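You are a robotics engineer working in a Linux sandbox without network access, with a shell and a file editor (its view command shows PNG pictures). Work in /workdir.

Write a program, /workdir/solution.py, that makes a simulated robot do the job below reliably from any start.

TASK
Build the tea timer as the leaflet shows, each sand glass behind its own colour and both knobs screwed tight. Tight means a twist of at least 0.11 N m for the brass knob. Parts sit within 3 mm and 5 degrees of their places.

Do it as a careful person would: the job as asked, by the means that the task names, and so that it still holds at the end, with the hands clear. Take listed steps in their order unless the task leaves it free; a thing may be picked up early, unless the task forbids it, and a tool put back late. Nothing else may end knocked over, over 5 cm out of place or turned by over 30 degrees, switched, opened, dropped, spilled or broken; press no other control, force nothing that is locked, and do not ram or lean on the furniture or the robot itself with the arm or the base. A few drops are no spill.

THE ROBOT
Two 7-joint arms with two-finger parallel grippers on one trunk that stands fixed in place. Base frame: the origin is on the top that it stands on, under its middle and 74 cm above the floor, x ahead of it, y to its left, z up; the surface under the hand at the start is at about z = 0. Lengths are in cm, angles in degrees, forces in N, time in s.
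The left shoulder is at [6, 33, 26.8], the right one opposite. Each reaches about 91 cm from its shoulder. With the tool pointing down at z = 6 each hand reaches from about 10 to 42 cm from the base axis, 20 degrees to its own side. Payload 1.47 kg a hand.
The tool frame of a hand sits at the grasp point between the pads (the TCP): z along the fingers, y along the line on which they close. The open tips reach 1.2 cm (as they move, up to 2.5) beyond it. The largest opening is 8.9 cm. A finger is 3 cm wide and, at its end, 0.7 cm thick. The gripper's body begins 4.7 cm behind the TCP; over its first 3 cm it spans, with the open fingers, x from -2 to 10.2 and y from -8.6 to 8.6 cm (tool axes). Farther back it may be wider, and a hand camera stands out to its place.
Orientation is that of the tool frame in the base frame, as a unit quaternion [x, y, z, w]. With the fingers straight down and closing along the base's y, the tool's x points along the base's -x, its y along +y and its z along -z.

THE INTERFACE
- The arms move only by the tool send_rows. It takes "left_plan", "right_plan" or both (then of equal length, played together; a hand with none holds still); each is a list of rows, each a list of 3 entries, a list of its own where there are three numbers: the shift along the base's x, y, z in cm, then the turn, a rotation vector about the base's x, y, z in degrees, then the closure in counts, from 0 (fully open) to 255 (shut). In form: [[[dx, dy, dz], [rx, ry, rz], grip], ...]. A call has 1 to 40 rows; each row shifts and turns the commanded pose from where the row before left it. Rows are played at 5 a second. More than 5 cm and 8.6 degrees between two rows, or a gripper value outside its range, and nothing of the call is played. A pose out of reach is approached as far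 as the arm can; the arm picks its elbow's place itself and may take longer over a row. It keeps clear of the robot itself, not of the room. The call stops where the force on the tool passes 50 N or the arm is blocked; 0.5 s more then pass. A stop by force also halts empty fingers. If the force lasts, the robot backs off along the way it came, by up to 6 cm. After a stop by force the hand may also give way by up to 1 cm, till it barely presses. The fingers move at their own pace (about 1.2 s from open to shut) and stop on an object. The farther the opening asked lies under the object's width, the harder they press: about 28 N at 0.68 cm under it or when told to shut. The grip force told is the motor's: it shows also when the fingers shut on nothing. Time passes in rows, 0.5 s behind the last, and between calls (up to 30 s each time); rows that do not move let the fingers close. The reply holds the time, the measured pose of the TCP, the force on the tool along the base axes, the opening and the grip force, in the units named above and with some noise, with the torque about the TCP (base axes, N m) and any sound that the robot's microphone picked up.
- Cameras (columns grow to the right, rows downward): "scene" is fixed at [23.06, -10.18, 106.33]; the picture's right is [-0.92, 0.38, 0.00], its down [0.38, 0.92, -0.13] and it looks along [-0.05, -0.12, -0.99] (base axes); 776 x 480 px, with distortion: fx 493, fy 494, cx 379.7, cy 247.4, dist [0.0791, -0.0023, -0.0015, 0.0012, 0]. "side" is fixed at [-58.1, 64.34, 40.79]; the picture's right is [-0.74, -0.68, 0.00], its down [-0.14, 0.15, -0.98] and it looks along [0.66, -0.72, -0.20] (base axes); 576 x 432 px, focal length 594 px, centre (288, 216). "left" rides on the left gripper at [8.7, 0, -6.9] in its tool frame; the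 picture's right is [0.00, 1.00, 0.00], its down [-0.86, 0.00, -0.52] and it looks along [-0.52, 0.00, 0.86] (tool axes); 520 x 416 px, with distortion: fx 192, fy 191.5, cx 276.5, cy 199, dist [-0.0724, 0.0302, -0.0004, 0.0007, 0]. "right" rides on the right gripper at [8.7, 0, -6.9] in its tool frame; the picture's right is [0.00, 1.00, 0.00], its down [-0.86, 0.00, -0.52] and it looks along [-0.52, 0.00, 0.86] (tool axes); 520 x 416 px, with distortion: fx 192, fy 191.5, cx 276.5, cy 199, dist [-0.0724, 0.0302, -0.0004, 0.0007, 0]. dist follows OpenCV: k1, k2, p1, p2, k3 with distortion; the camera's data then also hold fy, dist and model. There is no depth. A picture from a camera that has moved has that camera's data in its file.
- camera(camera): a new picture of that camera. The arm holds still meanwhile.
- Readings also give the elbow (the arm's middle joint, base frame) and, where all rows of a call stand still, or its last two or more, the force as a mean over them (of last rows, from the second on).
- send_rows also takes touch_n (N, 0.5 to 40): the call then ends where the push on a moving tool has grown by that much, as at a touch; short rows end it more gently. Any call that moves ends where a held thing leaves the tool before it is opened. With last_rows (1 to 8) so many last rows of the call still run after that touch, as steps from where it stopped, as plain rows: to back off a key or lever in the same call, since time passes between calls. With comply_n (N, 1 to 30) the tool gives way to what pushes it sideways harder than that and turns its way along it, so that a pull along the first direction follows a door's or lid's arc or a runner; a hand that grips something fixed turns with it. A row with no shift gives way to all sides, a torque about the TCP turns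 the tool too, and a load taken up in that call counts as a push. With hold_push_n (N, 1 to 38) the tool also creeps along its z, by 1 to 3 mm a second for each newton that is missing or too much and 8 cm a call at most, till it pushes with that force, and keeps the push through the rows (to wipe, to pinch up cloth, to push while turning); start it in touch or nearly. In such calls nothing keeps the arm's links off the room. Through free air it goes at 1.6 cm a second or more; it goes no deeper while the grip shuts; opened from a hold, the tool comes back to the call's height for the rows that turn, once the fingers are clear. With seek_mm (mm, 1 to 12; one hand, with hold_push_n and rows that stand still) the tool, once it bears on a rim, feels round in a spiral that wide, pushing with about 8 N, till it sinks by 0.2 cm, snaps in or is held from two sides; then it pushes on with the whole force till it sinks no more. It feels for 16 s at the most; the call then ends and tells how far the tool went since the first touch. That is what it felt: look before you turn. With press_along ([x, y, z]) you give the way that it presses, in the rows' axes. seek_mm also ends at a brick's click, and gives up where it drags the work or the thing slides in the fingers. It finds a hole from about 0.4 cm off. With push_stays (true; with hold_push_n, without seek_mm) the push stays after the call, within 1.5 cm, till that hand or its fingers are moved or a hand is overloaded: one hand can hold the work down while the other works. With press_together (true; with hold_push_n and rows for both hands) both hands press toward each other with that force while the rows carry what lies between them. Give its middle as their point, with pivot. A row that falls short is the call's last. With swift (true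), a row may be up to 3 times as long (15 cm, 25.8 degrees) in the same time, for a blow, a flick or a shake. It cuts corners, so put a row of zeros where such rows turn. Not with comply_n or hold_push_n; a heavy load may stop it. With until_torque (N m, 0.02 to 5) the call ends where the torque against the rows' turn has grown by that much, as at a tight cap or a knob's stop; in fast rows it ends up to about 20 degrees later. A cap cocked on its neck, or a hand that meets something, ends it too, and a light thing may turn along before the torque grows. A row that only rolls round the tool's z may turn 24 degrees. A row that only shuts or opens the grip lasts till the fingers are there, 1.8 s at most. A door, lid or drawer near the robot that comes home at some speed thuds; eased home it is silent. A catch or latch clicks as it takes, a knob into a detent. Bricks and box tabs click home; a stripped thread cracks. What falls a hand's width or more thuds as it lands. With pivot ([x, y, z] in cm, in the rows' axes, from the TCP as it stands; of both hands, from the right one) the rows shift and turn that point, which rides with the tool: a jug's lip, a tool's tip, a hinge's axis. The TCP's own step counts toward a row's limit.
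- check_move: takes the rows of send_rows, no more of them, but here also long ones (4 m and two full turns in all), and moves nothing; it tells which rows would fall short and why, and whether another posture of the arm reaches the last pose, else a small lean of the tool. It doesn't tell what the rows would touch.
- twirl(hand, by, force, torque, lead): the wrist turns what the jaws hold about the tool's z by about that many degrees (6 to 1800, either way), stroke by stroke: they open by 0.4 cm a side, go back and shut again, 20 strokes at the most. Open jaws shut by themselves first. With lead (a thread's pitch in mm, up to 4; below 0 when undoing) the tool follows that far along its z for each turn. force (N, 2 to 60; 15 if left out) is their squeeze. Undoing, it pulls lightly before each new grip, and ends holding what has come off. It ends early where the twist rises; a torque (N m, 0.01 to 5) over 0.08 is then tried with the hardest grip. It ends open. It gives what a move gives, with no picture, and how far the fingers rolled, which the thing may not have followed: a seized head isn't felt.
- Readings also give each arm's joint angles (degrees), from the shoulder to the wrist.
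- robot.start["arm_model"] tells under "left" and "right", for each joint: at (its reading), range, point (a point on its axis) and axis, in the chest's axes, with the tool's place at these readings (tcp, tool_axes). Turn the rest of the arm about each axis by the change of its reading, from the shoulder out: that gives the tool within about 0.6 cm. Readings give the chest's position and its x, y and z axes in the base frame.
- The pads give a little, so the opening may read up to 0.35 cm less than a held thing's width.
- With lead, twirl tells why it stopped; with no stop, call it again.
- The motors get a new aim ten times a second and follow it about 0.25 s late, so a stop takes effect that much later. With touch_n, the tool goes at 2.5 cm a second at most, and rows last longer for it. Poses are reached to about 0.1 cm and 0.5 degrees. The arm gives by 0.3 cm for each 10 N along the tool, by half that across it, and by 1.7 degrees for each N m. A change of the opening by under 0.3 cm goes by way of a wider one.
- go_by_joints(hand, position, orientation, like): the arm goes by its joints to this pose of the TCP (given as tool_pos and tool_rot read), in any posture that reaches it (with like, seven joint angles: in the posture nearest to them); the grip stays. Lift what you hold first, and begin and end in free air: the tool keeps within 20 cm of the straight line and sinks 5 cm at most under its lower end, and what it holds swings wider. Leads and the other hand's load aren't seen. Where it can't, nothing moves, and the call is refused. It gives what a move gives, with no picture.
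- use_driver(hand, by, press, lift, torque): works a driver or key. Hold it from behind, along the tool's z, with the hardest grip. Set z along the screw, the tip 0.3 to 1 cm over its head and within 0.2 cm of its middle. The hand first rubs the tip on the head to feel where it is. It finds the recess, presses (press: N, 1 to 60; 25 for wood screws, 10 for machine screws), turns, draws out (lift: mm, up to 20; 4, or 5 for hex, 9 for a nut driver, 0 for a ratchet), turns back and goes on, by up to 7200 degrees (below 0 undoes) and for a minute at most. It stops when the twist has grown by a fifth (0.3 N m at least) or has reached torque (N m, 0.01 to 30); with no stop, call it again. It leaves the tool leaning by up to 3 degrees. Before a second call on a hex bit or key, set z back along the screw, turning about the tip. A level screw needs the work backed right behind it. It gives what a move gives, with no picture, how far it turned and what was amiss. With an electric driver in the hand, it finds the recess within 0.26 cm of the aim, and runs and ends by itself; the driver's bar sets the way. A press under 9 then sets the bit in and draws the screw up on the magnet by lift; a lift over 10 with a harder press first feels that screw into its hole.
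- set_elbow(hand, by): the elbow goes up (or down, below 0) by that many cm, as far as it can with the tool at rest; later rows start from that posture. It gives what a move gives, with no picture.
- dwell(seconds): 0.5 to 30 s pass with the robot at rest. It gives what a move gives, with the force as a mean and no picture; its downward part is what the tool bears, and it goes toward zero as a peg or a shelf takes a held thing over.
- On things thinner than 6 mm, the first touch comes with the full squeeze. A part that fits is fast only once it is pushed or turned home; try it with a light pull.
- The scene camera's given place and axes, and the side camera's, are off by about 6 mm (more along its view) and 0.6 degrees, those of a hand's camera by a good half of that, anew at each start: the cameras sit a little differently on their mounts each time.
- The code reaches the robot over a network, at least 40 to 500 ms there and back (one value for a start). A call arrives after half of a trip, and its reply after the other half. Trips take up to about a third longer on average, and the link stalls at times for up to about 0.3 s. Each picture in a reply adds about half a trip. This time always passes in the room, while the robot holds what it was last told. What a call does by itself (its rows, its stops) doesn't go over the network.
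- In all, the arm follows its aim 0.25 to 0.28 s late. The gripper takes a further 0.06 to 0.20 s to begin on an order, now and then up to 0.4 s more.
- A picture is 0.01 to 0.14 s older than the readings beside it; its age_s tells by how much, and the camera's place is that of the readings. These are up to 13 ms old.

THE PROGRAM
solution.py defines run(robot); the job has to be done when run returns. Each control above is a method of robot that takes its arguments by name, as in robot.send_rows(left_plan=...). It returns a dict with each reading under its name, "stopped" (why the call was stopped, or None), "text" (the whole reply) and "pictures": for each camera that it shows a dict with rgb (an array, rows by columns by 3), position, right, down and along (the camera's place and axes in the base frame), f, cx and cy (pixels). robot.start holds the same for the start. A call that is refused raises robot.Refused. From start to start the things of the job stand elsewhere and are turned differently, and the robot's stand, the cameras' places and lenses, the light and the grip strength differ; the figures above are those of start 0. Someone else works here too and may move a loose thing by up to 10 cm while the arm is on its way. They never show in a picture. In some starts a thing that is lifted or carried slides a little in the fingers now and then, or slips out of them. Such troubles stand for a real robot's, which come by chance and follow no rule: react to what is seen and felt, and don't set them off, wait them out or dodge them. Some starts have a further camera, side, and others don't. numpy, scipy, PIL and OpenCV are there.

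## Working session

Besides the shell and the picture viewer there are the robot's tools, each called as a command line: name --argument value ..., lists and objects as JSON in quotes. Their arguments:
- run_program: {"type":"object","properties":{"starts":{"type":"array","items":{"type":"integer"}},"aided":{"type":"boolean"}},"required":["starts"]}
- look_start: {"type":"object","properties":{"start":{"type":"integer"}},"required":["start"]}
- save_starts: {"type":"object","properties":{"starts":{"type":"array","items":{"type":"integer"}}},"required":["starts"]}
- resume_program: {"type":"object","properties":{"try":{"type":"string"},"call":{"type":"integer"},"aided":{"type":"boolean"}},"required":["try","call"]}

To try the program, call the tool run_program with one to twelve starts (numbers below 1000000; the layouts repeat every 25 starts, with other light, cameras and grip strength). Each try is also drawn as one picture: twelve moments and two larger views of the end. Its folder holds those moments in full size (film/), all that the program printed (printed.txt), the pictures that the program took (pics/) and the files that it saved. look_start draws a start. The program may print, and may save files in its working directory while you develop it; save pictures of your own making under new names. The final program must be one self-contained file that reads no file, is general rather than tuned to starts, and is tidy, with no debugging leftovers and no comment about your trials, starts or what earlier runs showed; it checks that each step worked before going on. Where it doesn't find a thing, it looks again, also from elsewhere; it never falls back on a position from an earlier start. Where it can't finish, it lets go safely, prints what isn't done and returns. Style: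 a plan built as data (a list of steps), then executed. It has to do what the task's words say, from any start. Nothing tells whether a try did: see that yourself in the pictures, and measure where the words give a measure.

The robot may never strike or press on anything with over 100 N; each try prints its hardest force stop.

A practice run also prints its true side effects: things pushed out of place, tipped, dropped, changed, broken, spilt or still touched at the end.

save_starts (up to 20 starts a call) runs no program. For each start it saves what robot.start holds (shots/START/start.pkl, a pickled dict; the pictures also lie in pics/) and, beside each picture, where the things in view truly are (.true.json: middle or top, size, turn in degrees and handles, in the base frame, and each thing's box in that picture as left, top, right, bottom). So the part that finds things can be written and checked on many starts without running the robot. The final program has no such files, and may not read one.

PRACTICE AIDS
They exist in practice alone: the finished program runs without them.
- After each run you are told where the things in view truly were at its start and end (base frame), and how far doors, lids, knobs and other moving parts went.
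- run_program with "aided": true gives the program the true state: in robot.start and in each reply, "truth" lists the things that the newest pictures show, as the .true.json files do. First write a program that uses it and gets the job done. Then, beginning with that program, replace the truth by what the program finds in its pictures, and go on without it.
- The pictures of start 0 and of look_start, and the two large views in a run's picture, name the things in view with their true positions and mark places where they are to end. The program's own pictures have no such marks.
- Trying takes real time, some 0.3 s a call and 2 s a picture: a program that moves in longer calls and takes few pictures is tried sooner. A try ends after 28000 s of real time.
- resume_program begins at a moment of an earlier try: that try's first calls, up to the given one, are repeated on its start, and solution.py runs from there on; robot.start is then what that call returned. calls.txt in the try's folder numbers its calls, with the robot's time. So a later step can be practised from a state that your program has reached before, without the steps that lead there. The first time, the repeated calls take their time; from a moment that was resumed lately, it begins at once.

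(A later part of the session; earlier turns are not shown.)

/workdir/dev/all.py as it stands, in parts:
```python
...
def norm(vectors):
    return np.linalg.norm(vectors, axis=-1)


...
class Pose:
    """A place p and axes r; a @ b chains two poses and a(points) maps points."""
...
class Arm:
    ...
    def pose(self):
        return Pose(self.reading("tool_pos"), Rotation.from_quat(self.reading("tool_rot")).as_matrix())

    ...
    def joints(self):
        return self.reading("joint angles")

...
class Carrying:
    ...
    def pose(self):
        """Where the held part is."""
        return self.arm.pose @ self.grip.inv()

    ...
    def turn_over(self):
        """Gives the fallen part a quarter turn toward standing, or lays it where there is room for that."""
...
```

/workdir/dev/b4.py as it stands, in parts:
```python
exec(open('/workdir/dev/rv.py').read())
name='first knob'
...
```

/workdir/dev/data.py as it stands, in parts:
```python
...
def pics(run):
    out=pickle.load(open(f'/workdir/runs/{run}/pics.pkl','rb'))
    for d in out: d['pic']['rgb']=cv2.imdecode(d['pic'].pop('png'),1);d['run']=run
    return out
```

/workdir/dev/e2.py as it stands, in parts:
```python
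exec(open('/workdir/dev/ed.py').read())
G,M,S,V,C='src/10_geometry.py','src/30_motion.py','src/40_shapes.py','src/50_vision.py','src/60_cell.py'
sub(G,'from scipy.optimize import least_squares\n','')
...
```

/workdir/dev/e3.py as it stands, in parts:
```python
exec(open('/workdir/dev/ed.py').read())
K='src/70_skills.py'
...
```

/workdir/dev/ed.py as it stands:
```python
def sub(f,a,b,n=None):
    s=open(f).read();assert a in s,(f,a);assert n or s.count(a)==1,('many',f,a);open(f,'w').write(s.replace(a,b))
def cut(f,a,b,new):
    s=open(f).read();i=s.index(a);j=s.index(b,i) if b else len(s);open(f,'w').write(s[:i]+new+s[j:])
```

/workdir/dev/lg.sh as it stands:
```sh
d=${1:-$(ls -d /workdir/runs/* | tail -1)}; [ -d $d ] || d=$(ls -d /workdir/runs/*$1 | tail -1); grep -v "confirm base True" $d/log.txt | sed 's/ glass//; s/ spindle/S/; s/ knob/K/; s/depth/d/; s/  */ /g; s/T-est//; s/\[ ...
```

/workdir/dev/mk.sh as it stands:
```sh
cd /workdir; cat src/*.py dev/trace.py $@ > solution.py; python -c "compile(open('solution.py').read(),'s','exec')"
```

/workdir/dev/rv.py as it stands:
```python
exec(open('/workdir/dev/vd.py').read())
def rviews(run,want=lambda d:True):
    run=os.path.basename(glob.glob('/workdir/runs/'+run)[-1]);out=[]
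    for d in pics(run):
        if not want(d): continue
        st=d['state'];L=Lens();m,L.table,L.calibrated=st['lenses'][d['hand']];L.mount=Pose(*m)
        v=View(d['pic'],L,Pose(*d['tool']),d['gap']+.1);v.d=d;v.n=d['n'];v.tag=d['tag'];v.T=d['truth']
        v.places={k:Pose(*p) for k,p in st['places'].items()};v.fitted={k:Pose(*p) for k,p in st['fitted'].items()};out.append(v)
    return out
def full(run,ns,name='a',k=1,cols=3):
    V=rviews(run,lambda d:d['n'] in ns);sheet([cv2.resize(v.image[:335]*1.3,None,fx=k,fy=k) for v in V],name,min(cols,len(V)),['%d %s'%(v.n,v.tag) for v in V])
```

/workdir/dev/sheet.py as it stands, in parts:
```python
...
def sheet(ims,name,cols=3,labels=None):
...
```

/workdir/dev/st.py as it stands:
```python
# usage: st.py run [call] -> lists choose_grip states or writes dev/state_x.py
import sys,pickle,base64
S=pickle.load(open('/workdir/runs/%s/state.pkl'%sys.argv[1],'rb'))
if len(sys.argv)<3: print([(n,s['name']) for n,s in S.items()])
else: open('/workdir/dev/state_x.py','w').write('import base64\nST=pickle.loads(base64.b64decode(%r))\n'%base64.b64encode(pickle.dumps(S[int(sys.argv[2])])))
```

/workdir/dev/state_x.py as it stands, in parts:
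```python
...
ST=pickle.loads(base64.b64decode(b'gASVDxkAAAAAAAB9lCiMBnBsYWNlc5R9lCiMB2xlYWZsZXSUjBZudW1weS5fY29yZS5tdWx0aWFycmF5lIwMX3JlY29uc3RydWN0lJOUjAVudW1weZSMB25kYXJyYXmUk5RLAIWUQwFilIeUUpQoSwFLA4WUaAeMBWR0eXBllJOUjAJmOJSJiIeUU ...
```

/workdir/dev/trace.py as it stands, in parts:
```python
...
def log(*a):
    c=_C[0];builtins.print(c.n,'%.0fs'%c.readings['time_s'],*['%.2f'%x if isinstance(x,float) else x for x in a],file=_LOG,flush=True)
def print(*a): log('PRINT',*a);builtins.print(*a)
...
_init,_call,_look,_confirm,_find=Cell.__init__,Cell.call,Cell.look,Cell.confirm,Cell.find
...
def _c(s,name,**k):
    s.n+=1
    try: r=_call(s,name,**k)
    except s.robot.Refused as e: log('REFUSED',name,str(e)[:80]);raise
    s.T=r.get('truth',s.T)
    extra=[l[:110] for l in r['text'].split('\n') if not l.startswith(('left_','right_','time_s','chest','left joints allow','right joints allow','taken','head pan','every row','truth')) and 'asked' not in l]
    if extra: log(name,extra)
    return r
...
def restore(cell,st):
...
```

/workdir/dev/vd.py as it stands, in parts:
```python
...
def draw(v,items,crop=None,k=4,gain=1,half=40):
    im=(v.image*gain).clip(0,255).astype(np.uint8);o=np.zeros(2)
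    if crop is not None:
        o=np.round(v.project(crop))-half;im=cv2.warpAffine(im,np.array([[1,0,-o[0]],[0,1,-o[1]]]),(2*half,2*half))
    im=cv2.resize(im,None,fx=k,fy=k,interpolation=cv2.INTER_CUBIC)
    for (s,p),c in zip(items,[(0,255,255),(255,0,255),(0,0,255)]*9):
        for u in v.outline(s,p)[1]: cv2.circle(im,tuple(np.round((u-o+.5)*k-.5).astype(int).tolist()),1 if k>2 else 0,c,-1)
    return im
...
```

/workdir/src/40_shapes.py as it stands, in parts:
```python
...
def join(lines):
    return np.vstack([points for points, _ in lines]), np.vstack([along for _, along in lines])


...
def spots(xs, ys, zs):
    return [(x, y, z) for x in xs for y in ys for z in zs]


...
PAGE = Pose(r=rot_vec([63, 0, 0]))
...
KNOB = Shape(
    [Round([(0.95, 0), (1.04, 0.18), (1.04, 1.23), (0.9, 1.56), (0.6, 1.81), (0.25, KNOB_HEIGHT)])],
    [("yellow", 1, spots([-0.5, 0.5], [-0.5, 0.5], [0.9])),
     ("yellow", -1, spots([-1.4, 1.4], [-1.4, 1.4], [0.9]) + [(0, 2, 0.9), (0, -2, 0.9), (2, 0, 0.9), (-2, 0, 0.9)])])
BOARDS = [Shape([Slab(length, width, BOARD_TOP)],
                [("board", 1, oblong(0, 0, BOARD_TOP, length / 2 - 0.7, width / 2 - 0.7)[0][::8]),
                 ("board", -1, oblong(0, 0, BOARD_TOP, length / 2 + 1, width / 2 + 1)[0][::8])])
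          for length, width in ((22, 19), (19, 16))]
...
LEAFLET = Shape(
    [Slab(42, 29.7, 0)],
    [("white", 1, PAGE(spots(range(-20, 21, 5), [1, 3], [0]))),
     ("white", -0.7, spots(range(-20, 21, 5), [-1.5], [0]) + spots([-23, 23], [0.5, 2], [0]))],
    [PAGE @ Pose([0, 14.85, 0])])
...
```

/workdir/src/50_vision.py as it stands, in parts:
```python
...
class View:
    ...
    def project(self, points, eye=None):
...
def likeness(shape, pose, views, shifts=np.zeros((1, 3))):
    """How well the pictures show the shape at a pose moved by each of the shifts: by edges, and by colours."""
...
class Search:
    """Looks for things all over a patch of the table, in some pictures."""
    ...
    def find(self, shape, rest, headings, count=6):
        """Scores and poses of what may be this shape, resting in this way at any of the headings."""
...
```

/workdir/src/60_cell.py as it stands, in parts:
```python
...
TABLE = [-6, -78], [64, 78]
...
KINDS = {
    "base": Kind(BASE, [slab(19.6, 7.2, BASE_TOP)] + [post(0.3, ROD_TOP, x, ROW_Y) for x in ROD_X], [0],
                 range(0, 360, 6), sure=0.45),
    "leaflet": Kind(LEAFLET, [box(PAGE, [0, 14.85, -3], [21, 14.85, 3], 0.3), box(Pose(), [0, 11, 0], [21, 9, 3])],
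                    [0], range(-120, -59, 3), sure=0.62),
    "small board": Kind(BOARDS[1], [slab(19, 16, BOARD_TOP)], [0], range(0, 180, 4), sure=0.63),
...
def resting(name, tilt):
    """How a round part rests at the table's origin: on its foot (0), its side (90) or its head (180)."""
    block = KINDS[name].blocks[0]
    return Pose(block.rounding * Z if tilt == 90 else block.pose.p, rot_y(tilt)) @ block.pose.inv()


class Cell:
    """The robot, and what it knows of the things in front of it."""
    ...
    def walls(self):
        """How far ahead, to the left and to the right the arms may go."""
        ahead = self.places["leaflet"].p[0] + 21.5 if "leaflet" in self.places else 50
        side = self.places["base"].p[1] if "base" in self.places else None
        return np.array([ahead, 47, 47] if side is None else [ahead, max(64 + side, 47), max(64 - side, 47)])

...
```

View /workdir/runs/029_start152/film.png

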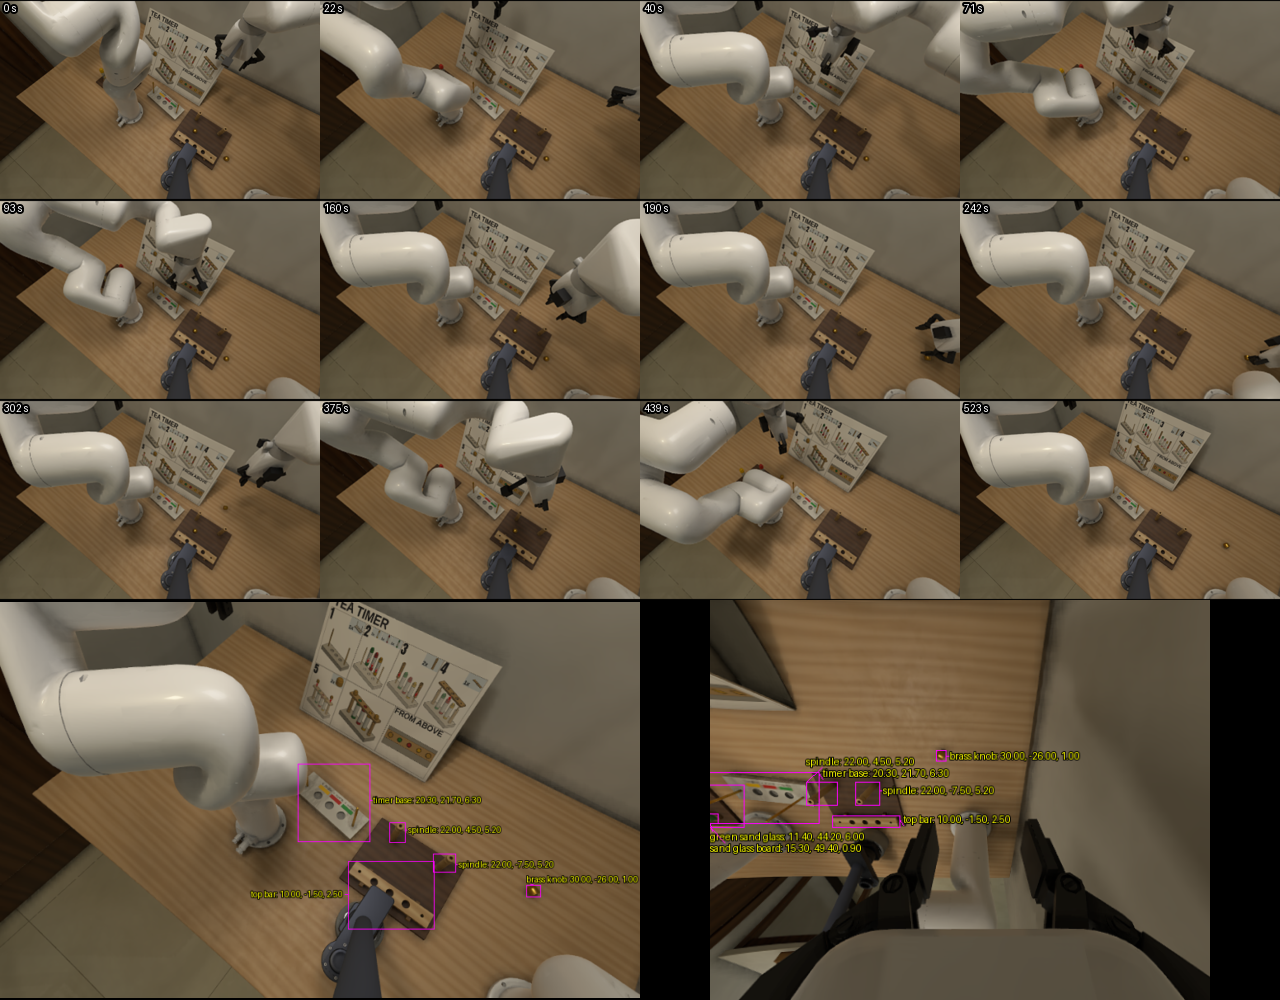

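```bash
cd /workdir && python - <<'E'
exec(open('dev/ed.py').read())
sub('dev/trace.py','''    try: r=_call(s,name,**k)
    except s.robot.Refused as e: log('REFUSED',name,str(e)[:80]);raise
''','''    q0=s.arms[k['hand']].joints if name=='go_by_joints' else None
    try: r=_call(s,name,**k)
    except s.robot.Refused as e: s.n-=1;log('REFUSED',name,str(e)[:40],q0 is not None and (q0.round(),np.round(k['like'])));raise
    if q0 is not None and (r['stopped'] or np.abs(s.arms[k['hand']].joints-k['like']).max()>10): log('JOINTS',k['hand'],q0.round(),np.round(k['like']),s.arms[k['hand']].joints.round(),s.arms[k['hand']].pose.p)
''')
E
cat > dev/res2.py <<'E'
def _survey(cell): restore(cell,ST);log('walls',cell.walls())
Cell.survey=_survey
def build(cell,jobs):
    job=[j for j in jobs if j.name==ST['name']][0]
    try: job.turn_over()
    except Trouble as t: log('TROUBLE',t)
def stand_clear(*a): pass
E
python dev/st.py 029_start152 205; sh dev/mk.sh dev/state_x.py dev/res2.py
```

```text
(no output)
```

resume_program --try "029_start152" --call 205 --aided true

```text
start 152: the program ran to its end; ended at 359 s after 21 calls; force stops 1, the hardest at 50 N; side effects: timer knob1 is still touched; picture: runs/030_start152/film.png
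truly, at the start (base frame, cm): timer base middle [20.3, 21.7, 6.3], turned 82.0 degrees; green sand glass middle [11.4, 44.2, 6.0], turned 176.0 degrees; red sand glass middle [19.8, 49.1, 6.0], turned 176.0 degrees; yellow sand glass middle [12.2, 55.1, 6.0], turned 176.0 degrees; top bar middle [10.0, -1.5, 2.5], turned -90.0 degrees; spindle middle [22.0, 4.5, 5.2], turned 180.0 degrees; spindle middle [22.0, -7.5, 5.2], turned 180.0 degrees; brass knob middle [16.5, 2.0, 1.9], turned 180.0 degrees; brass knob middle [14.3, -15.1, 1.0], turned -159.0 degrees; tea timer leaflet middle [38.9, 27.9, 13.3], turned -90.0 degrees; spindle board middle [16.0, -1.5, 1.5], turned -90.0 degrees; sand glass board middle [15.3, 49.4, 0.9], turned -94.0 degrees
truly, at the end (base frame, cm): timer base middle [20.3, 21.7, 6.3], turned 82.0 degrees; green sand glass middle [11.4, 44.2, 6.0], turned 176.0 degrees; red sand glass middle [19.8, 49.1, 6.0], turned 176.0 degrees; yellow sand glass middle [12.2, 55.1, 6.0], turned 176.0 degrees; top bar middle [10.0, -1.5, 2.5], turned -90.0 degrees; spindle middle [22.0, 4.5, 5.2], turned 180.0 degrees; spindle middle [22.0, -7.5, 5.2], turned 180.0 degrees; brass knob middle [16.5, 2.0, 1.9], turned 180.0 degrees; brass knob middle [58.8, -16.6, 36.8], turned -80.0 degrees; sand glass board middle [15.3, 49.4, 0.9], turned -94.0 degrees; tea timer leaflet middle [38.9, 27.9, 13.3], turned -90.0 degrees
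Not done: green glass, red glass, yellow glass, first spindle, second spindle, top bar, first knob, second knob.
```

```bash
cd /workdir && sh dev/lg.sh "" 250 | head -30
```

```text
0 320s walls [79.98 85.73 47.]
0 320s ===== firstK right lean 45 [-1.95 -0. 1.56] 4.33 [-25. -14. 41. 123. 51. 87. 60.] cpu 10
9 341s confirm firstK True [.85 .74] d [.08 -.18] -.0  [-.06 .23 -.04] tilt 87
18 357s REFUSED go_by_joints it found no way there; nothing moved (array([-1., -18., 18., 132., -41., 26., 85.]), array([22., -20., -1., 134., -135., -38., 111.]))
18 357s REFUSED go_by_joints it found no way there; nothing moved (array([-1., -18., 18., 132., -41., 26., 85.]), array([11., -19., 8., 133., -88., -6., 98.]))
19 358s JOINTS right [-1. -18. 18. 132. -41. 26. 85.] [5. -18. 13. 133. -64. 10. 92.] [2. -18. 17. 133. -51. 19. 87.] [56.78 -16.14 37.33]
19 358s go_by_joints ['stops so far: 1, the hardest at 50 N', 'stopped (right hand): the force on the tool passed its limit at 50 N (the readings are from after the stop); t']
19 358s TROUBLE the right arm was stopped on its way: stopped (right hand): the force on the tool passed its limit at 50 N (the readings are from after the stop); the commanded pose is now the measured one
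19 358s PRINT Not done: green, red glass, yellow glass, firstS, second spindle, top bar, firstK, second knob.
19 358s end
```

```bash
cd /workdir && ls runs | tr '\n' ' '; cat > dev/b5.py <<'E'
exec(open('/workdir/dev/rv.py').read())
V=rviews('029_start152',lambda d:d['n']<24)
print([(v.n,v.tag) for v in V])
S=Search(V[:5],*TABLE)
F=S.find(LEAFLET,Pose(),KINDS['leaflet'].headings)
for s,p in F: print('%.2f'%s,p.p,p.yaw,np.ravel(likeness(LEAFLET,p,V[:5])))
F.sort(key=lambda e:-e[0])
sheet([draw(v,[(LEAFLET,F[0][1]),(LEAFLET,F[1][1])],None,1,1.3)[:335] for v in V[:5]]+[V[3].stuff['hole'][:335]*255],'a',3)
E
python dev/b5.py
```

```text
003_start0 004_start4 005_start20 006_start20 007_start20 008_start20 009_start10 009_start2 009_start4 009_start7 010_start20 011_start20 012_start20 013_start10 014_start27 014_start32 014_start38 014_start39 015_start27 015_start29 015_start32 015_start35 015_start38 016_start20 017_start20 018_start32 019_start100 019_start103 019_start105 019_start106 019_start109 019_start111 019_start112 019_start114 019_start115 019_start118 019_start122 019_start124 020_start20 021_start20 022_start20 023_start20 024_start20 025_start103 025_start104 025_start109 025_start110 025_start114 025_start127 026_start0 027_start150 027_start151 027_start152 027_start155 027_start156 027_start157 027_start158 027_start161 027_start162 027_start163 028_start156 029_start152 029_start165 029_start166 029_start167 029_start168 030_start152 [(9, 'look_from'), (16, 'look_from'), (19, 'look_from'), (22, 'look_from')]
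0.69 [28.95 27.75  0.  ] -90.0 [0.57 0.82]
0.54 [28.95 25.2   0.  ] -90.89999999999999 [0.38 0.7 ]
0.74 [ 57.75 -19.8    0.  ] -90.0 [0.76 0.71]
0.75 [ 57.75 -15.     0.  ] -90.0 [0.77 0.73]
0.53 [32.4 27.6  0. ] -90.89999999999999 [0.38 0.68]
0.72 [57.75 -9.9   0.  ] -90.0 [0.75 0.69]
```

View /workdir/pics/a.png

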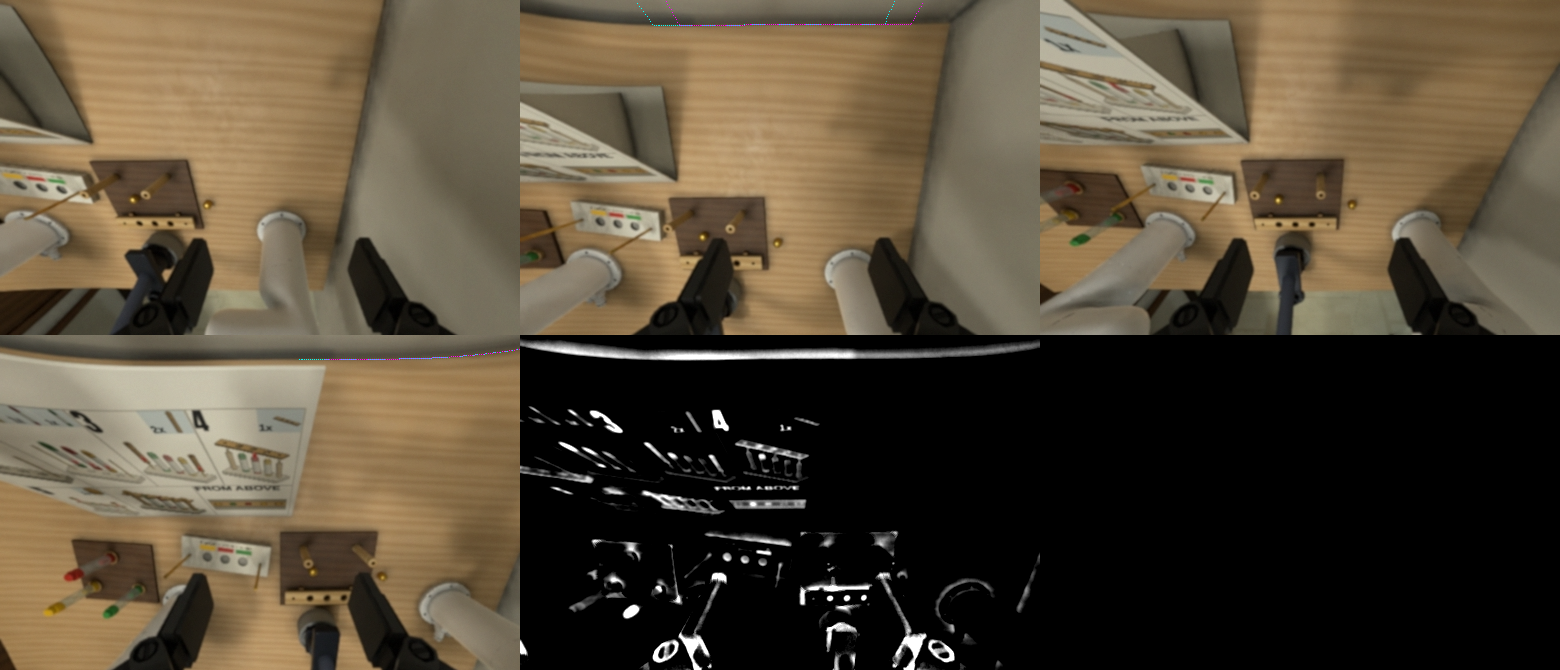

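```bash
cd /workdir && python - <<'E'
exec(open('dev/ed.py').read())
sub('src/40_shapes.py','''     ("white", -0.7, spots(range(-20, 21, 5), [-1.5], [0]) + spots([-23, 23], [0.5, 2], [0]))],''','''     ("hole", 1, PAGE(spots(range(-18, 19, 3), [4, 5.5], [0]))),
     ("white", -0.6, spots(range(-20, 21, 5), [-1.5], [0])), ("white", -1, spots([-23, 23], [1, 3, 5], [0]))],''')
E
cat > dev/b5.py <<'E'
exec(open('/workdir/dev/rv.py').read())
for run in sorted(glob.glob('/workdir/runs/02[5679]*/pics.pkl')):
    run=run.split('/')[-2]
    V=rviews(run,lambda d:d['n']<34 and d['hand']=='right' and abs(d['tool'][0][2]-32)<1)
    if not V: print(run,'none');continue
    T=[t for v in V for t in v.T if 'leaflet' in t['name']][0]
    F=sorted(Search(V,*TABLE).find(LEAFLET,Pose(),KINDS['leaflet'].headings),key=lambda e:-e[0])
    print(run,len(V),' '.join('%.2f(%.0f)'%(s,norm(p([0,9.65,13.25])-T['centre'])) for s,p in F))
E
python dev/b5.py
```

```text
025_start103 4 0.73(1) 0.63(23) 0.60(22) 0.58(22) 0.55(5) 0.28(55)
025_start104 4 0.79(0) 0.64(4) 0.63(97) 0.61(6) 0.52(11) 0.49(9)
025_start109 4 0.73(1) 0.59(4) 0.49(5) 0.48(10) 0.41(10) 0.35(5)
025_start110 4 0.74(0) 0.60(5) 0.48(11) 0.47(5) 0.44(13) 0.40(24)
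025_start114 4 0.78(1) 0.58(5) 0.56(6) 0.51(11) 0.44(34) 0.44(31)
025_start127 4 0.84(0) 0.70(4) 0.60(7) 0.56(10) 0.43(15) 0.38(20)
026_start0 none
027_start150 4 0.70(1) 0.58(4) 0.57(5) 0.51(11) 0.47(8) 0.46(30)
027_start151 4 0.73(0) 0.59(5) 0.52(5) 0.47(8) 0.47(10) 0.38(25)
027_start152 4 0.77(0) 0.65(2) 0.59(5) 0.53(8) 0.51(10) 0.43(12)
027_start155 4 0.79(0) 0.63(5) 0.55(4) 0.51(10) 0.48(8) 0.47(33)
027_start156 4 0.78(0) 0.60(5) 0.55(4) 0.52(11) 0.38(3) 0.36(7)
027_start157 4 0.83(1) 0.63(2) 0.57(11) 0.55(6) 0.54(9) 0.42(10)
027_start158 4 0.80(0) 0.61(5) 0.50(11) 0.49(6) 0.45(10) 0.35(4)
027_start161 4 0.76(1) 0.60(7) 0.60(5) 0.60(5) 0.52(27) 0.47(23)
027_start162 4 0.79(1) 0.60(5) 0.48(33) 0.29(66) 0.28(69) 0.27(67)
027_start163 4 0.72(0) 0.60(5) 0.58(20) 0.57(20) 0.56(20) 0.46(24)
029_start152 4 0.75(0) 0.63(2) 0.58(5) 0.52(8) 0.50(10) 0.44(12)
029_start165 4 0.78(0) 0.52(5) 0.52(6) 0.49(11) 0.47(6) 0.34(5)
029_start166 4 0.80(1) 0.65(4) 0.56(5) 0.53(11) 0.41(26) 0.40(23)
029_start167 4 0.72(1) 0.62(5) 0.54(4) 0.47(10) 0.43(27) 0.36(3)
029_start168 4 0.70(1) 0.66(0) 0.55(4) 0.48(5) 0.43(20) 0.41(20)
```

```bash
cd /workdir && python - <<'E'
exec(open('dev/ed.py').read())
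sub('src/40_shapes.py','''("hole", 1, PAGE(spots(range(-18, 19, 3), [4, 5.5], [0]))),''','''("hole", 1.5, PAGE(spots(range(-18, 19, 3), [3.5, 5, 6.5, 8], [0]))),''')
sub('src/40_shapes.py','''("white", -1, spots([-23, 23], [1, 3, 5], [0]))''','''("white", -1.5, spots([-23, 23], [1, 3, 5], [0]))''')
sub('dev/b5.py',"for s,p in F))","for s,p in F[:2]+[e for e in F if norm(e[1]([0,9.65,13.25])-T['centre'])>13][:1]),end=' | ')")
E
python dev/b5.py
```

```text
025_start103 4 0.74(23) 0.72(25) 0.74(23) | 025_start104 4 0.78(0) 0.62(4) 0.47(21) | 025_start109 4 0.66(1) 0.60(1) 0.49(28) | 025_start110 4 0.68(0) 0.59(5) 0.51(24) | 025_start114 4 0.75(1) 0.54(34) 0.54(34) | 025_start127 4 0.87(0) 0.73(4) 0.42(43) | 026_start0 none
027_start150 4 0.67(1) 0.56(5) 0.55(30) | 027_start151 4 0.70(0) 0.53(5) 0.47(38) | 027_start152 4 0.79(0) 0.61(5) 0.39(22) | 027_start155 4 0.77(0) 0.56(6) 0.53(32) | 027_start156 4 0.74(0) 0.56(5) 0.44(25) | 027_start157 4 0.82(1) 0.61(2) | 027_start158 4 0.76(0) 0.59(5) 0.41(25) | 027_start161 4 0.61(1) 0.57(27) 0.57(27) | 027_start162 4 0.72(1) 0.51(33) 0.51(33) | 027_start163 4 0.74(20) 0.72(20) 0.74(20) | 029_start152 4 0.78(0) 0.58(5) 0.41(44) | 029_start165 4 0.74(0) 0.50(5) | 029_start166 4 0.80(1) 0.65(4) 0.47(26) | 029_start167 4 0.76(0) 0.58(5) 0.52(27) | 029_start168 4 0.68(1) 0.53(20) 0.53(20) | 
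```

```bash
cd /workdir && cat > dev/b6.py <<'E'
exec(open('/workdir/dev/rv.py').read())
ims=[]
for run in ('025_start103','027_start163','025_start104'):
    V=rviews(run,lambda d:d['n']<34 and d['hand']=='right' and abs(d['tool'][0][2]-32)<1)
    F=sorted(Search(V,*TABLE).find(LEAFLET,Pose(),KINDS['leaflet'].headings),key=lambda e:-e[0])
    for s,p in F[:3]: print('%.2f'%s,p.p,p.yaw,np.ravel(likeness(LEAFLET,p,V)))
    ims+=[draw(v,[(LEAFLET,F[0][1])],None,1,1.3)[:260] for v in V[1:]]
sheet(ims[:6],'a',3)
E
python dev/b6.py
```

```text
0.74 [ 20.7 -27.3   0. ] -90.89999999999999 [0.35 1.14]
0.72 [ 20.55 -31.5    0.  ] -91.8 [0.41 1.04]
0.71 [ 20.7  -24.15   0.  ] -90.89999999999999 [0.39 1.02]
0.74 [ 19.8 -27.3   0. ] -92.10000000000001 [0.31 1.17]
0.72 [ 19.95 -22.95   0.  ] -92.10000000000001 [0.33 1.11]
0.70 [ 19.65 -31.95   0.  ] -92.10000000000001 [0.38 1.03]
0.78 [ 40.05 -33.75   0.  ] -84.0 [0.71 0.84]
0.62 [ 39.6 -29.4   0. ] -83.10000000000001 [0.42 0.83]
0.57 [ 39.45 -28.05   0.  ] -83.10000000000001 [0.37 0.77]
```

View /workdir/pics/a.png

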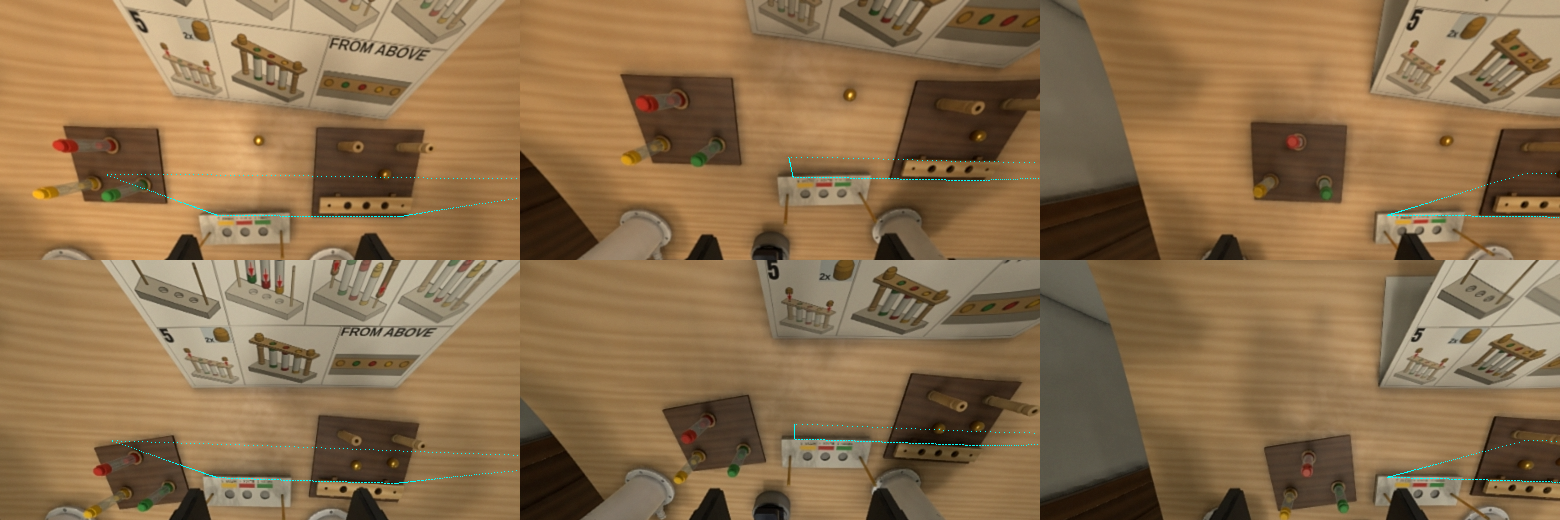

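```bash
cd /workdir && python - <<'E'
exec(open('dev/ed.py').read())
sub('src/40_shapes.py','''     ("hole", 1.5, PAGE(spots(range(-18, 19, 3), [3.5, 5, 6.5, 8], [0]))),
''','')
sub('src/40_shapes.py','''("white", -1.5, spots([-23, 23], [1, 3, 5], [0]))''','''("white", -1, spots([-23, 23], [1, 3, 5], [0]))''')
E
python dev/b5.py
```

```text
025_start103 4 0.68(1) 0.49(5) 0.32(51) | 025_start104 4 0.72(0) 0.63(97) 0.63(97) | 025_start109 4 0.73(0) 0.67(93) 0.67(93) | 025_start110 4 0.67(0) 0.62(94) 0.62(94) | 025_start114 4 0.73(1) 0.64(84) 0.64(84) | 025_start127 4 0.68(0) 0.52(4) 0.31(16) | 026_start0 none
027_start150 4 0.72(1) 0.62(84) 0.62(84) | 027_start151 4 0.70(0) 0.67(88) 0.67(88) | 027_start152 4 0.66(0) 0.54(2) 0.41(61) | 027_start155 4 0.72(0) 0.57(84) 0.57(84) | 027_start156 4 0.73(0) 0.70(82) 0.70(82) | 027_start157 4 0.77(1) 0.56(2) | 027_start158 4 0.75(0) 0.64(96) 0.64(96) | 027_start161 4 0.71(1) 0.53(5) 0.35(28) | 027_start162 4 0.74(1) 0.29(66) 0.29(66) | 027_start163 4 0.64(0) 0.53(93) 0.53(93) | 029_start152 4 0.64(0) 0.52(2) 0.01(99) | 029_start165 4 0.73(0) 0.69(77) 0.69(77) | 029_start166 4 0.73(1) 0.64(94) 0.64(94) | 029_start167 4 0.72(1) 0.68(89) 0.68(89) | 029_start168 4 0.64(1) 0.47(5) 0.29(24) | 
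```

```bash
cd /workdir && python - <<'E'
exec(open('dev/ed.py').read())
cut('src/40_shapes.py','''    [("white", 1, PAGE(''','''    [PAGE @''','''    [("white", 0.8, PAGE(spots(range(-20, 21, 5), [1, 3], [0]))),
     ("white", -0.6, spots(range(-20, 21, 5), [-1.5], [0]))]
    + [(stuff, weight, spots([x], [-1, 1, 3], [0])) for x in (-23, 23)
       for stuff, weight in (("wood", 0.3), ("white", -0.4))],
''')
sub('dev/b5.py',"'%.2f(%.0f)'%(s,norm(p([0,9.65,13.25])-T['centre']))","'%.2f(%.0f)'%(s,norm(p([0,9.65,13.25])-T['centre']))+(str(p.p[:2].round()) if norm(p([0,9.65,13.25])-T['centre'])>13 else '')")
sub('dev/b5.py',"F[:2]+","F[:1]+")
E
python dev/b5.py
```

```text
025_start103 4 0.86(1) 0.56(33)[14. -7.] | 025_start104 4 0.78(0) | 025_start109 4 0.95(0) 0.47(15)[ 43. -40.] | 025_start110 4 0.91(0) 0.49(14)[ 40. -41.] | 025_start114 4 0.88(0) | 025_start127 4 0.80(1) | 026_start0 none
027_start150 4 0.96(1) | 027_start151 4 0.93(0) | 027_start152 4 0.79(1) | 027_start155 4 0.88(0) 0.56(27)[ 16. -18.] | 027_start156 4 0.86(0) | 027_start157 4 0.95(1) 0.51(13)[43. -8.] | 027_start158 4 0.96(0) | 027_start161 4 0.90(1) 0.58(27)[17.  5.] | 027_start162 4 0.91(1) 0.61(34)[ 18. -11.] | 027_start163 4 0.85(0) 0.57(25)[ 14. -24.] | 029_start152 4 0.76(1) | 029_start165 4 0.89(0) 0.51(14)[ 42. -21.] | 029_start166 4 0.94(1) 0.50(14)[ 42. -10.] | 029_start167 4 0.98(0) | 029_start168 4 0.82(0) 0.52(24)[17.  0.] | 
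```

```bash
cd /workdir && sed -i 's/range(-120, -59, 3), sure=0.62/range(-120, -59, 3), sure=0.68/' src/60_cell.py && cat > dev/b7.py <<'E'
exec(open('/workdir/dev/rv.py').read())
V=rviews('029_start167',lambda d:70<d['n']<120)
c=np.array([44.9,-38.7,1])
ims=[draw(v,[],c,5,1.2,22) for v in V]
for v in V:
    o=v.project(c)-22;ims.append(cv2.resize(cv2.warpAffine(v.stuff['yellow'],np.array([[1,0,-o[0]],[0,1,-o[1]]]),(44,44))*255,None,fx=5,fy=5))
    for t in (0,180): print(v.n,t,np.ravel(likeness(KNOB,Pose([44.86,-38.75,0])@resting('first knob',t),[v])),end=' ')
    print()
sheet(ims,'a',len(V))
full('029_start167',[190,193,196,200,203,206],'b',.7)
E
python dev/b7.py; grep "confirm first" runs/029_start167/log.txt
```

```text
72 0 [0.77 0.9 ] 72 180 [0.76 0.89] 
75 0 [0.73 0.62] 75 180 [0.76 0.59] 
78 0 [0.66 0.09] 78 180 [0.79 0.07] 
84 0 [0.64 0.66] 84 180 [0.8  0.69] 
93 0 [0.73 0.68] 93 180 [0.8  0.76] 
104 0 [0.76 0.72] 104 180 [0.81 0.75] 
115 0 [0.92 0.62] 115 180 [0.93 0.64] 
50 72s confirm first knob True [0.55 0.93] d [-0.06  0.1 ] 0.0 T-est [0.1  0.   0.05] tilt 0
115 154s confirm first knob True [0.93 0.55] d [0.05 0.03] 0.0 T-est [-0.    0.03  0.05] tilt 180
```

View /workdir/pics/a.png

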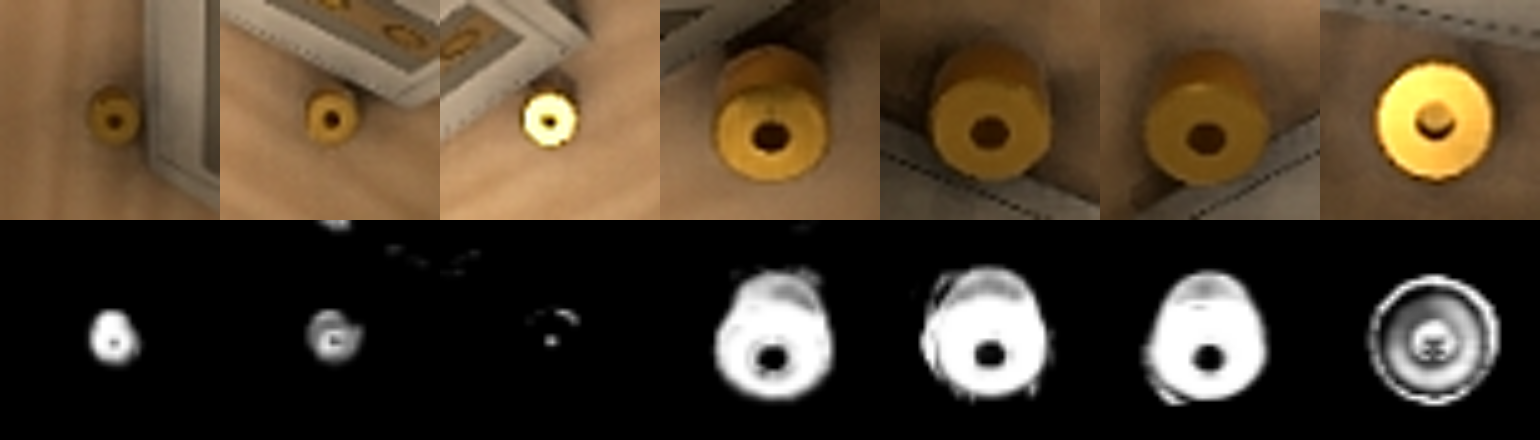

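View /workdir/pics/b.png

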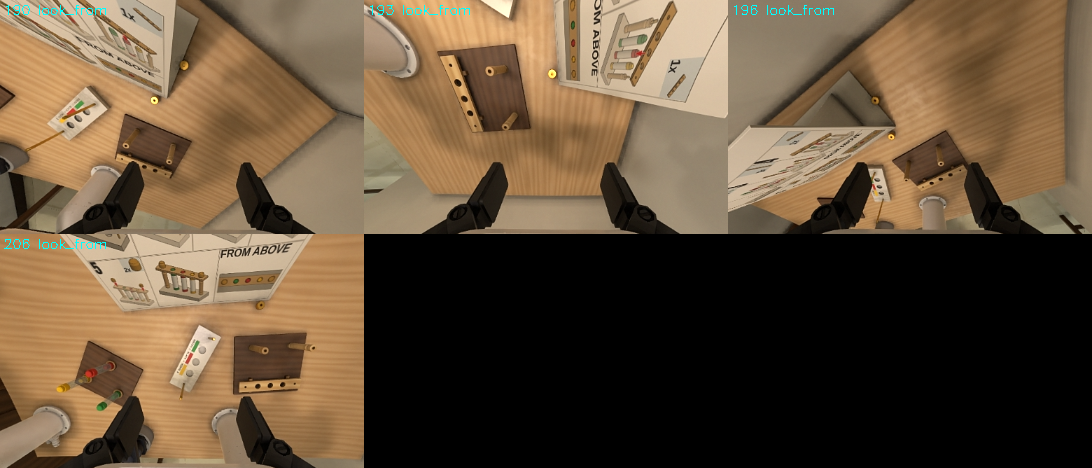

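```bash
cd /workdir && cat > dev/b7.py <<'E'
exec(open('/workdir/dev/rv.py').read())
V=rviews('029_start167',lambda d:d['n'] in (84,115))
v=V[1];print(v.tool.p,v.tool.r,v.places['leaflet'].p,v.places['leaflet'].yaw,v.places['first knob'].p,v.places['large board'].p,v.places['large board'].yaw)
sheet([draw(v,[(LEAFLET,v.places['leaflet']),(BOARDS[0],v.places['large board'])],None,1.4,1.3) for v in V],'a',2)
E
python dev/b7.py; sed -n 115,120p runs/029_start167/calls.txt
```

```text
[ 44.36 -38.74   6.75] [[ 0.79  0.26  0.55]
 [ 0.22 -0.97  0.15]
 [ 0.57  0.   -0.82]] [ 45.23 -20.58   0.  ] -85.83351778750851 [ 44.85 -38.76   1.9 ] [ 27.56 -43.66   0.  ] 93.80792015491421
115 154.5 s camera
116 155.8 s send_rows
117 158.1 s send_rows
118 159.5 s send_rows
119 160.3 s send_rows
120 162.5 s send_rows
```

View /workdir/pics/a.png

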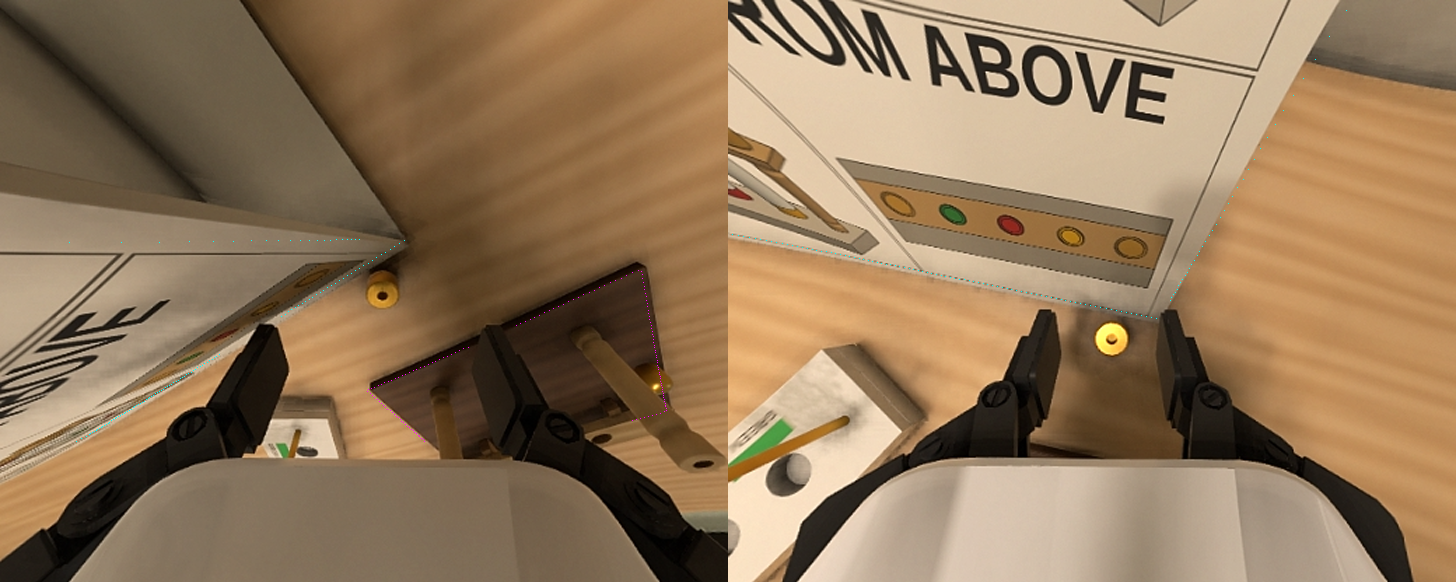

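```bash
cd /workdir && grep -h "in hand" runs/02[57]*/log.txt | python -c "
import sys,re
import numpy as np
for l in sys.stdin:
    A=[np.array(list(map(float,a.split()))) for a in re.findall(r'\[([^\]]*)\]',l)]
    if len(A)>=3 and (np.abs(A[-1]).max()>.24 or abs(A[0][2])>.2) and 'tilt 8' not in l and 'tilt 9' not in l: print(' '.join(l.split()[2:4]),A[0].round(2),A[1].round(0),'true',A[-1],l.split()[-1])
" | head -60
```

```text
top bar [ 0.3   0.01 -0.58] [ 0. -3. -0.] true [ 0.01  0.32 -0.58] 3
green glass [ 0.17  0.02 -0.25] [ 0. -1.  0.] true [ 0.11  0.   -0.27] 1
second spindle [ 0.04 -0.03  0.27] [-0. -0. -0.] true [ 0.01 -0.04  0.16] 0
top bar [ 0.02  0.   -0.29] [ 0.  1. -0.] true [ 0.   -0.03 -0.37] 0
red glass [-0.    0.02 -0.26] [ 0.  0. -0.] true [ 0.01  0.05 -0.32] 0
second knob [ 0.03  0.   -0.24] [ 0.  0. -0.] true [ 0.11  0.03 -0.19] 0
green glass [-0.44  0.01 -0.28] [ 0.  3. -0.] true [ 0.01  0.25 -0.34] 3
red glass [-0.04  0.02 -0.27] [0. 0. 0.] true [ 0.04  0.06 -0.4 ] 0
top bar [ 0.14  0.01 -0.37] [ 0. -1.  0.] true [ 0.06 -0.04 -0.39] 2
yellow glass [ 0.08  0.05 -0.48] [ 0. -0. -0.] true [ 0.    0.05 -0.59] 1
yellow glass [-0.05  0.01 -0.18] [ 0.  0. -0.] true [ 0.03 -0.01 -0.31] 0
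yellow glass [ 0.02  0.01 -0.18] [0. 0. 0.] true [-0.01  0.   -0.26] 0
yellow glass [-0.02 -0.   -0.17] [-0.  0. -0.] true [ 0.01  0.02 -0.33] 0
yellow glass [ 0.    0.01 -0.19] [0. 0. 0.] true [ 0.02  0.02 -0.32] 0
```

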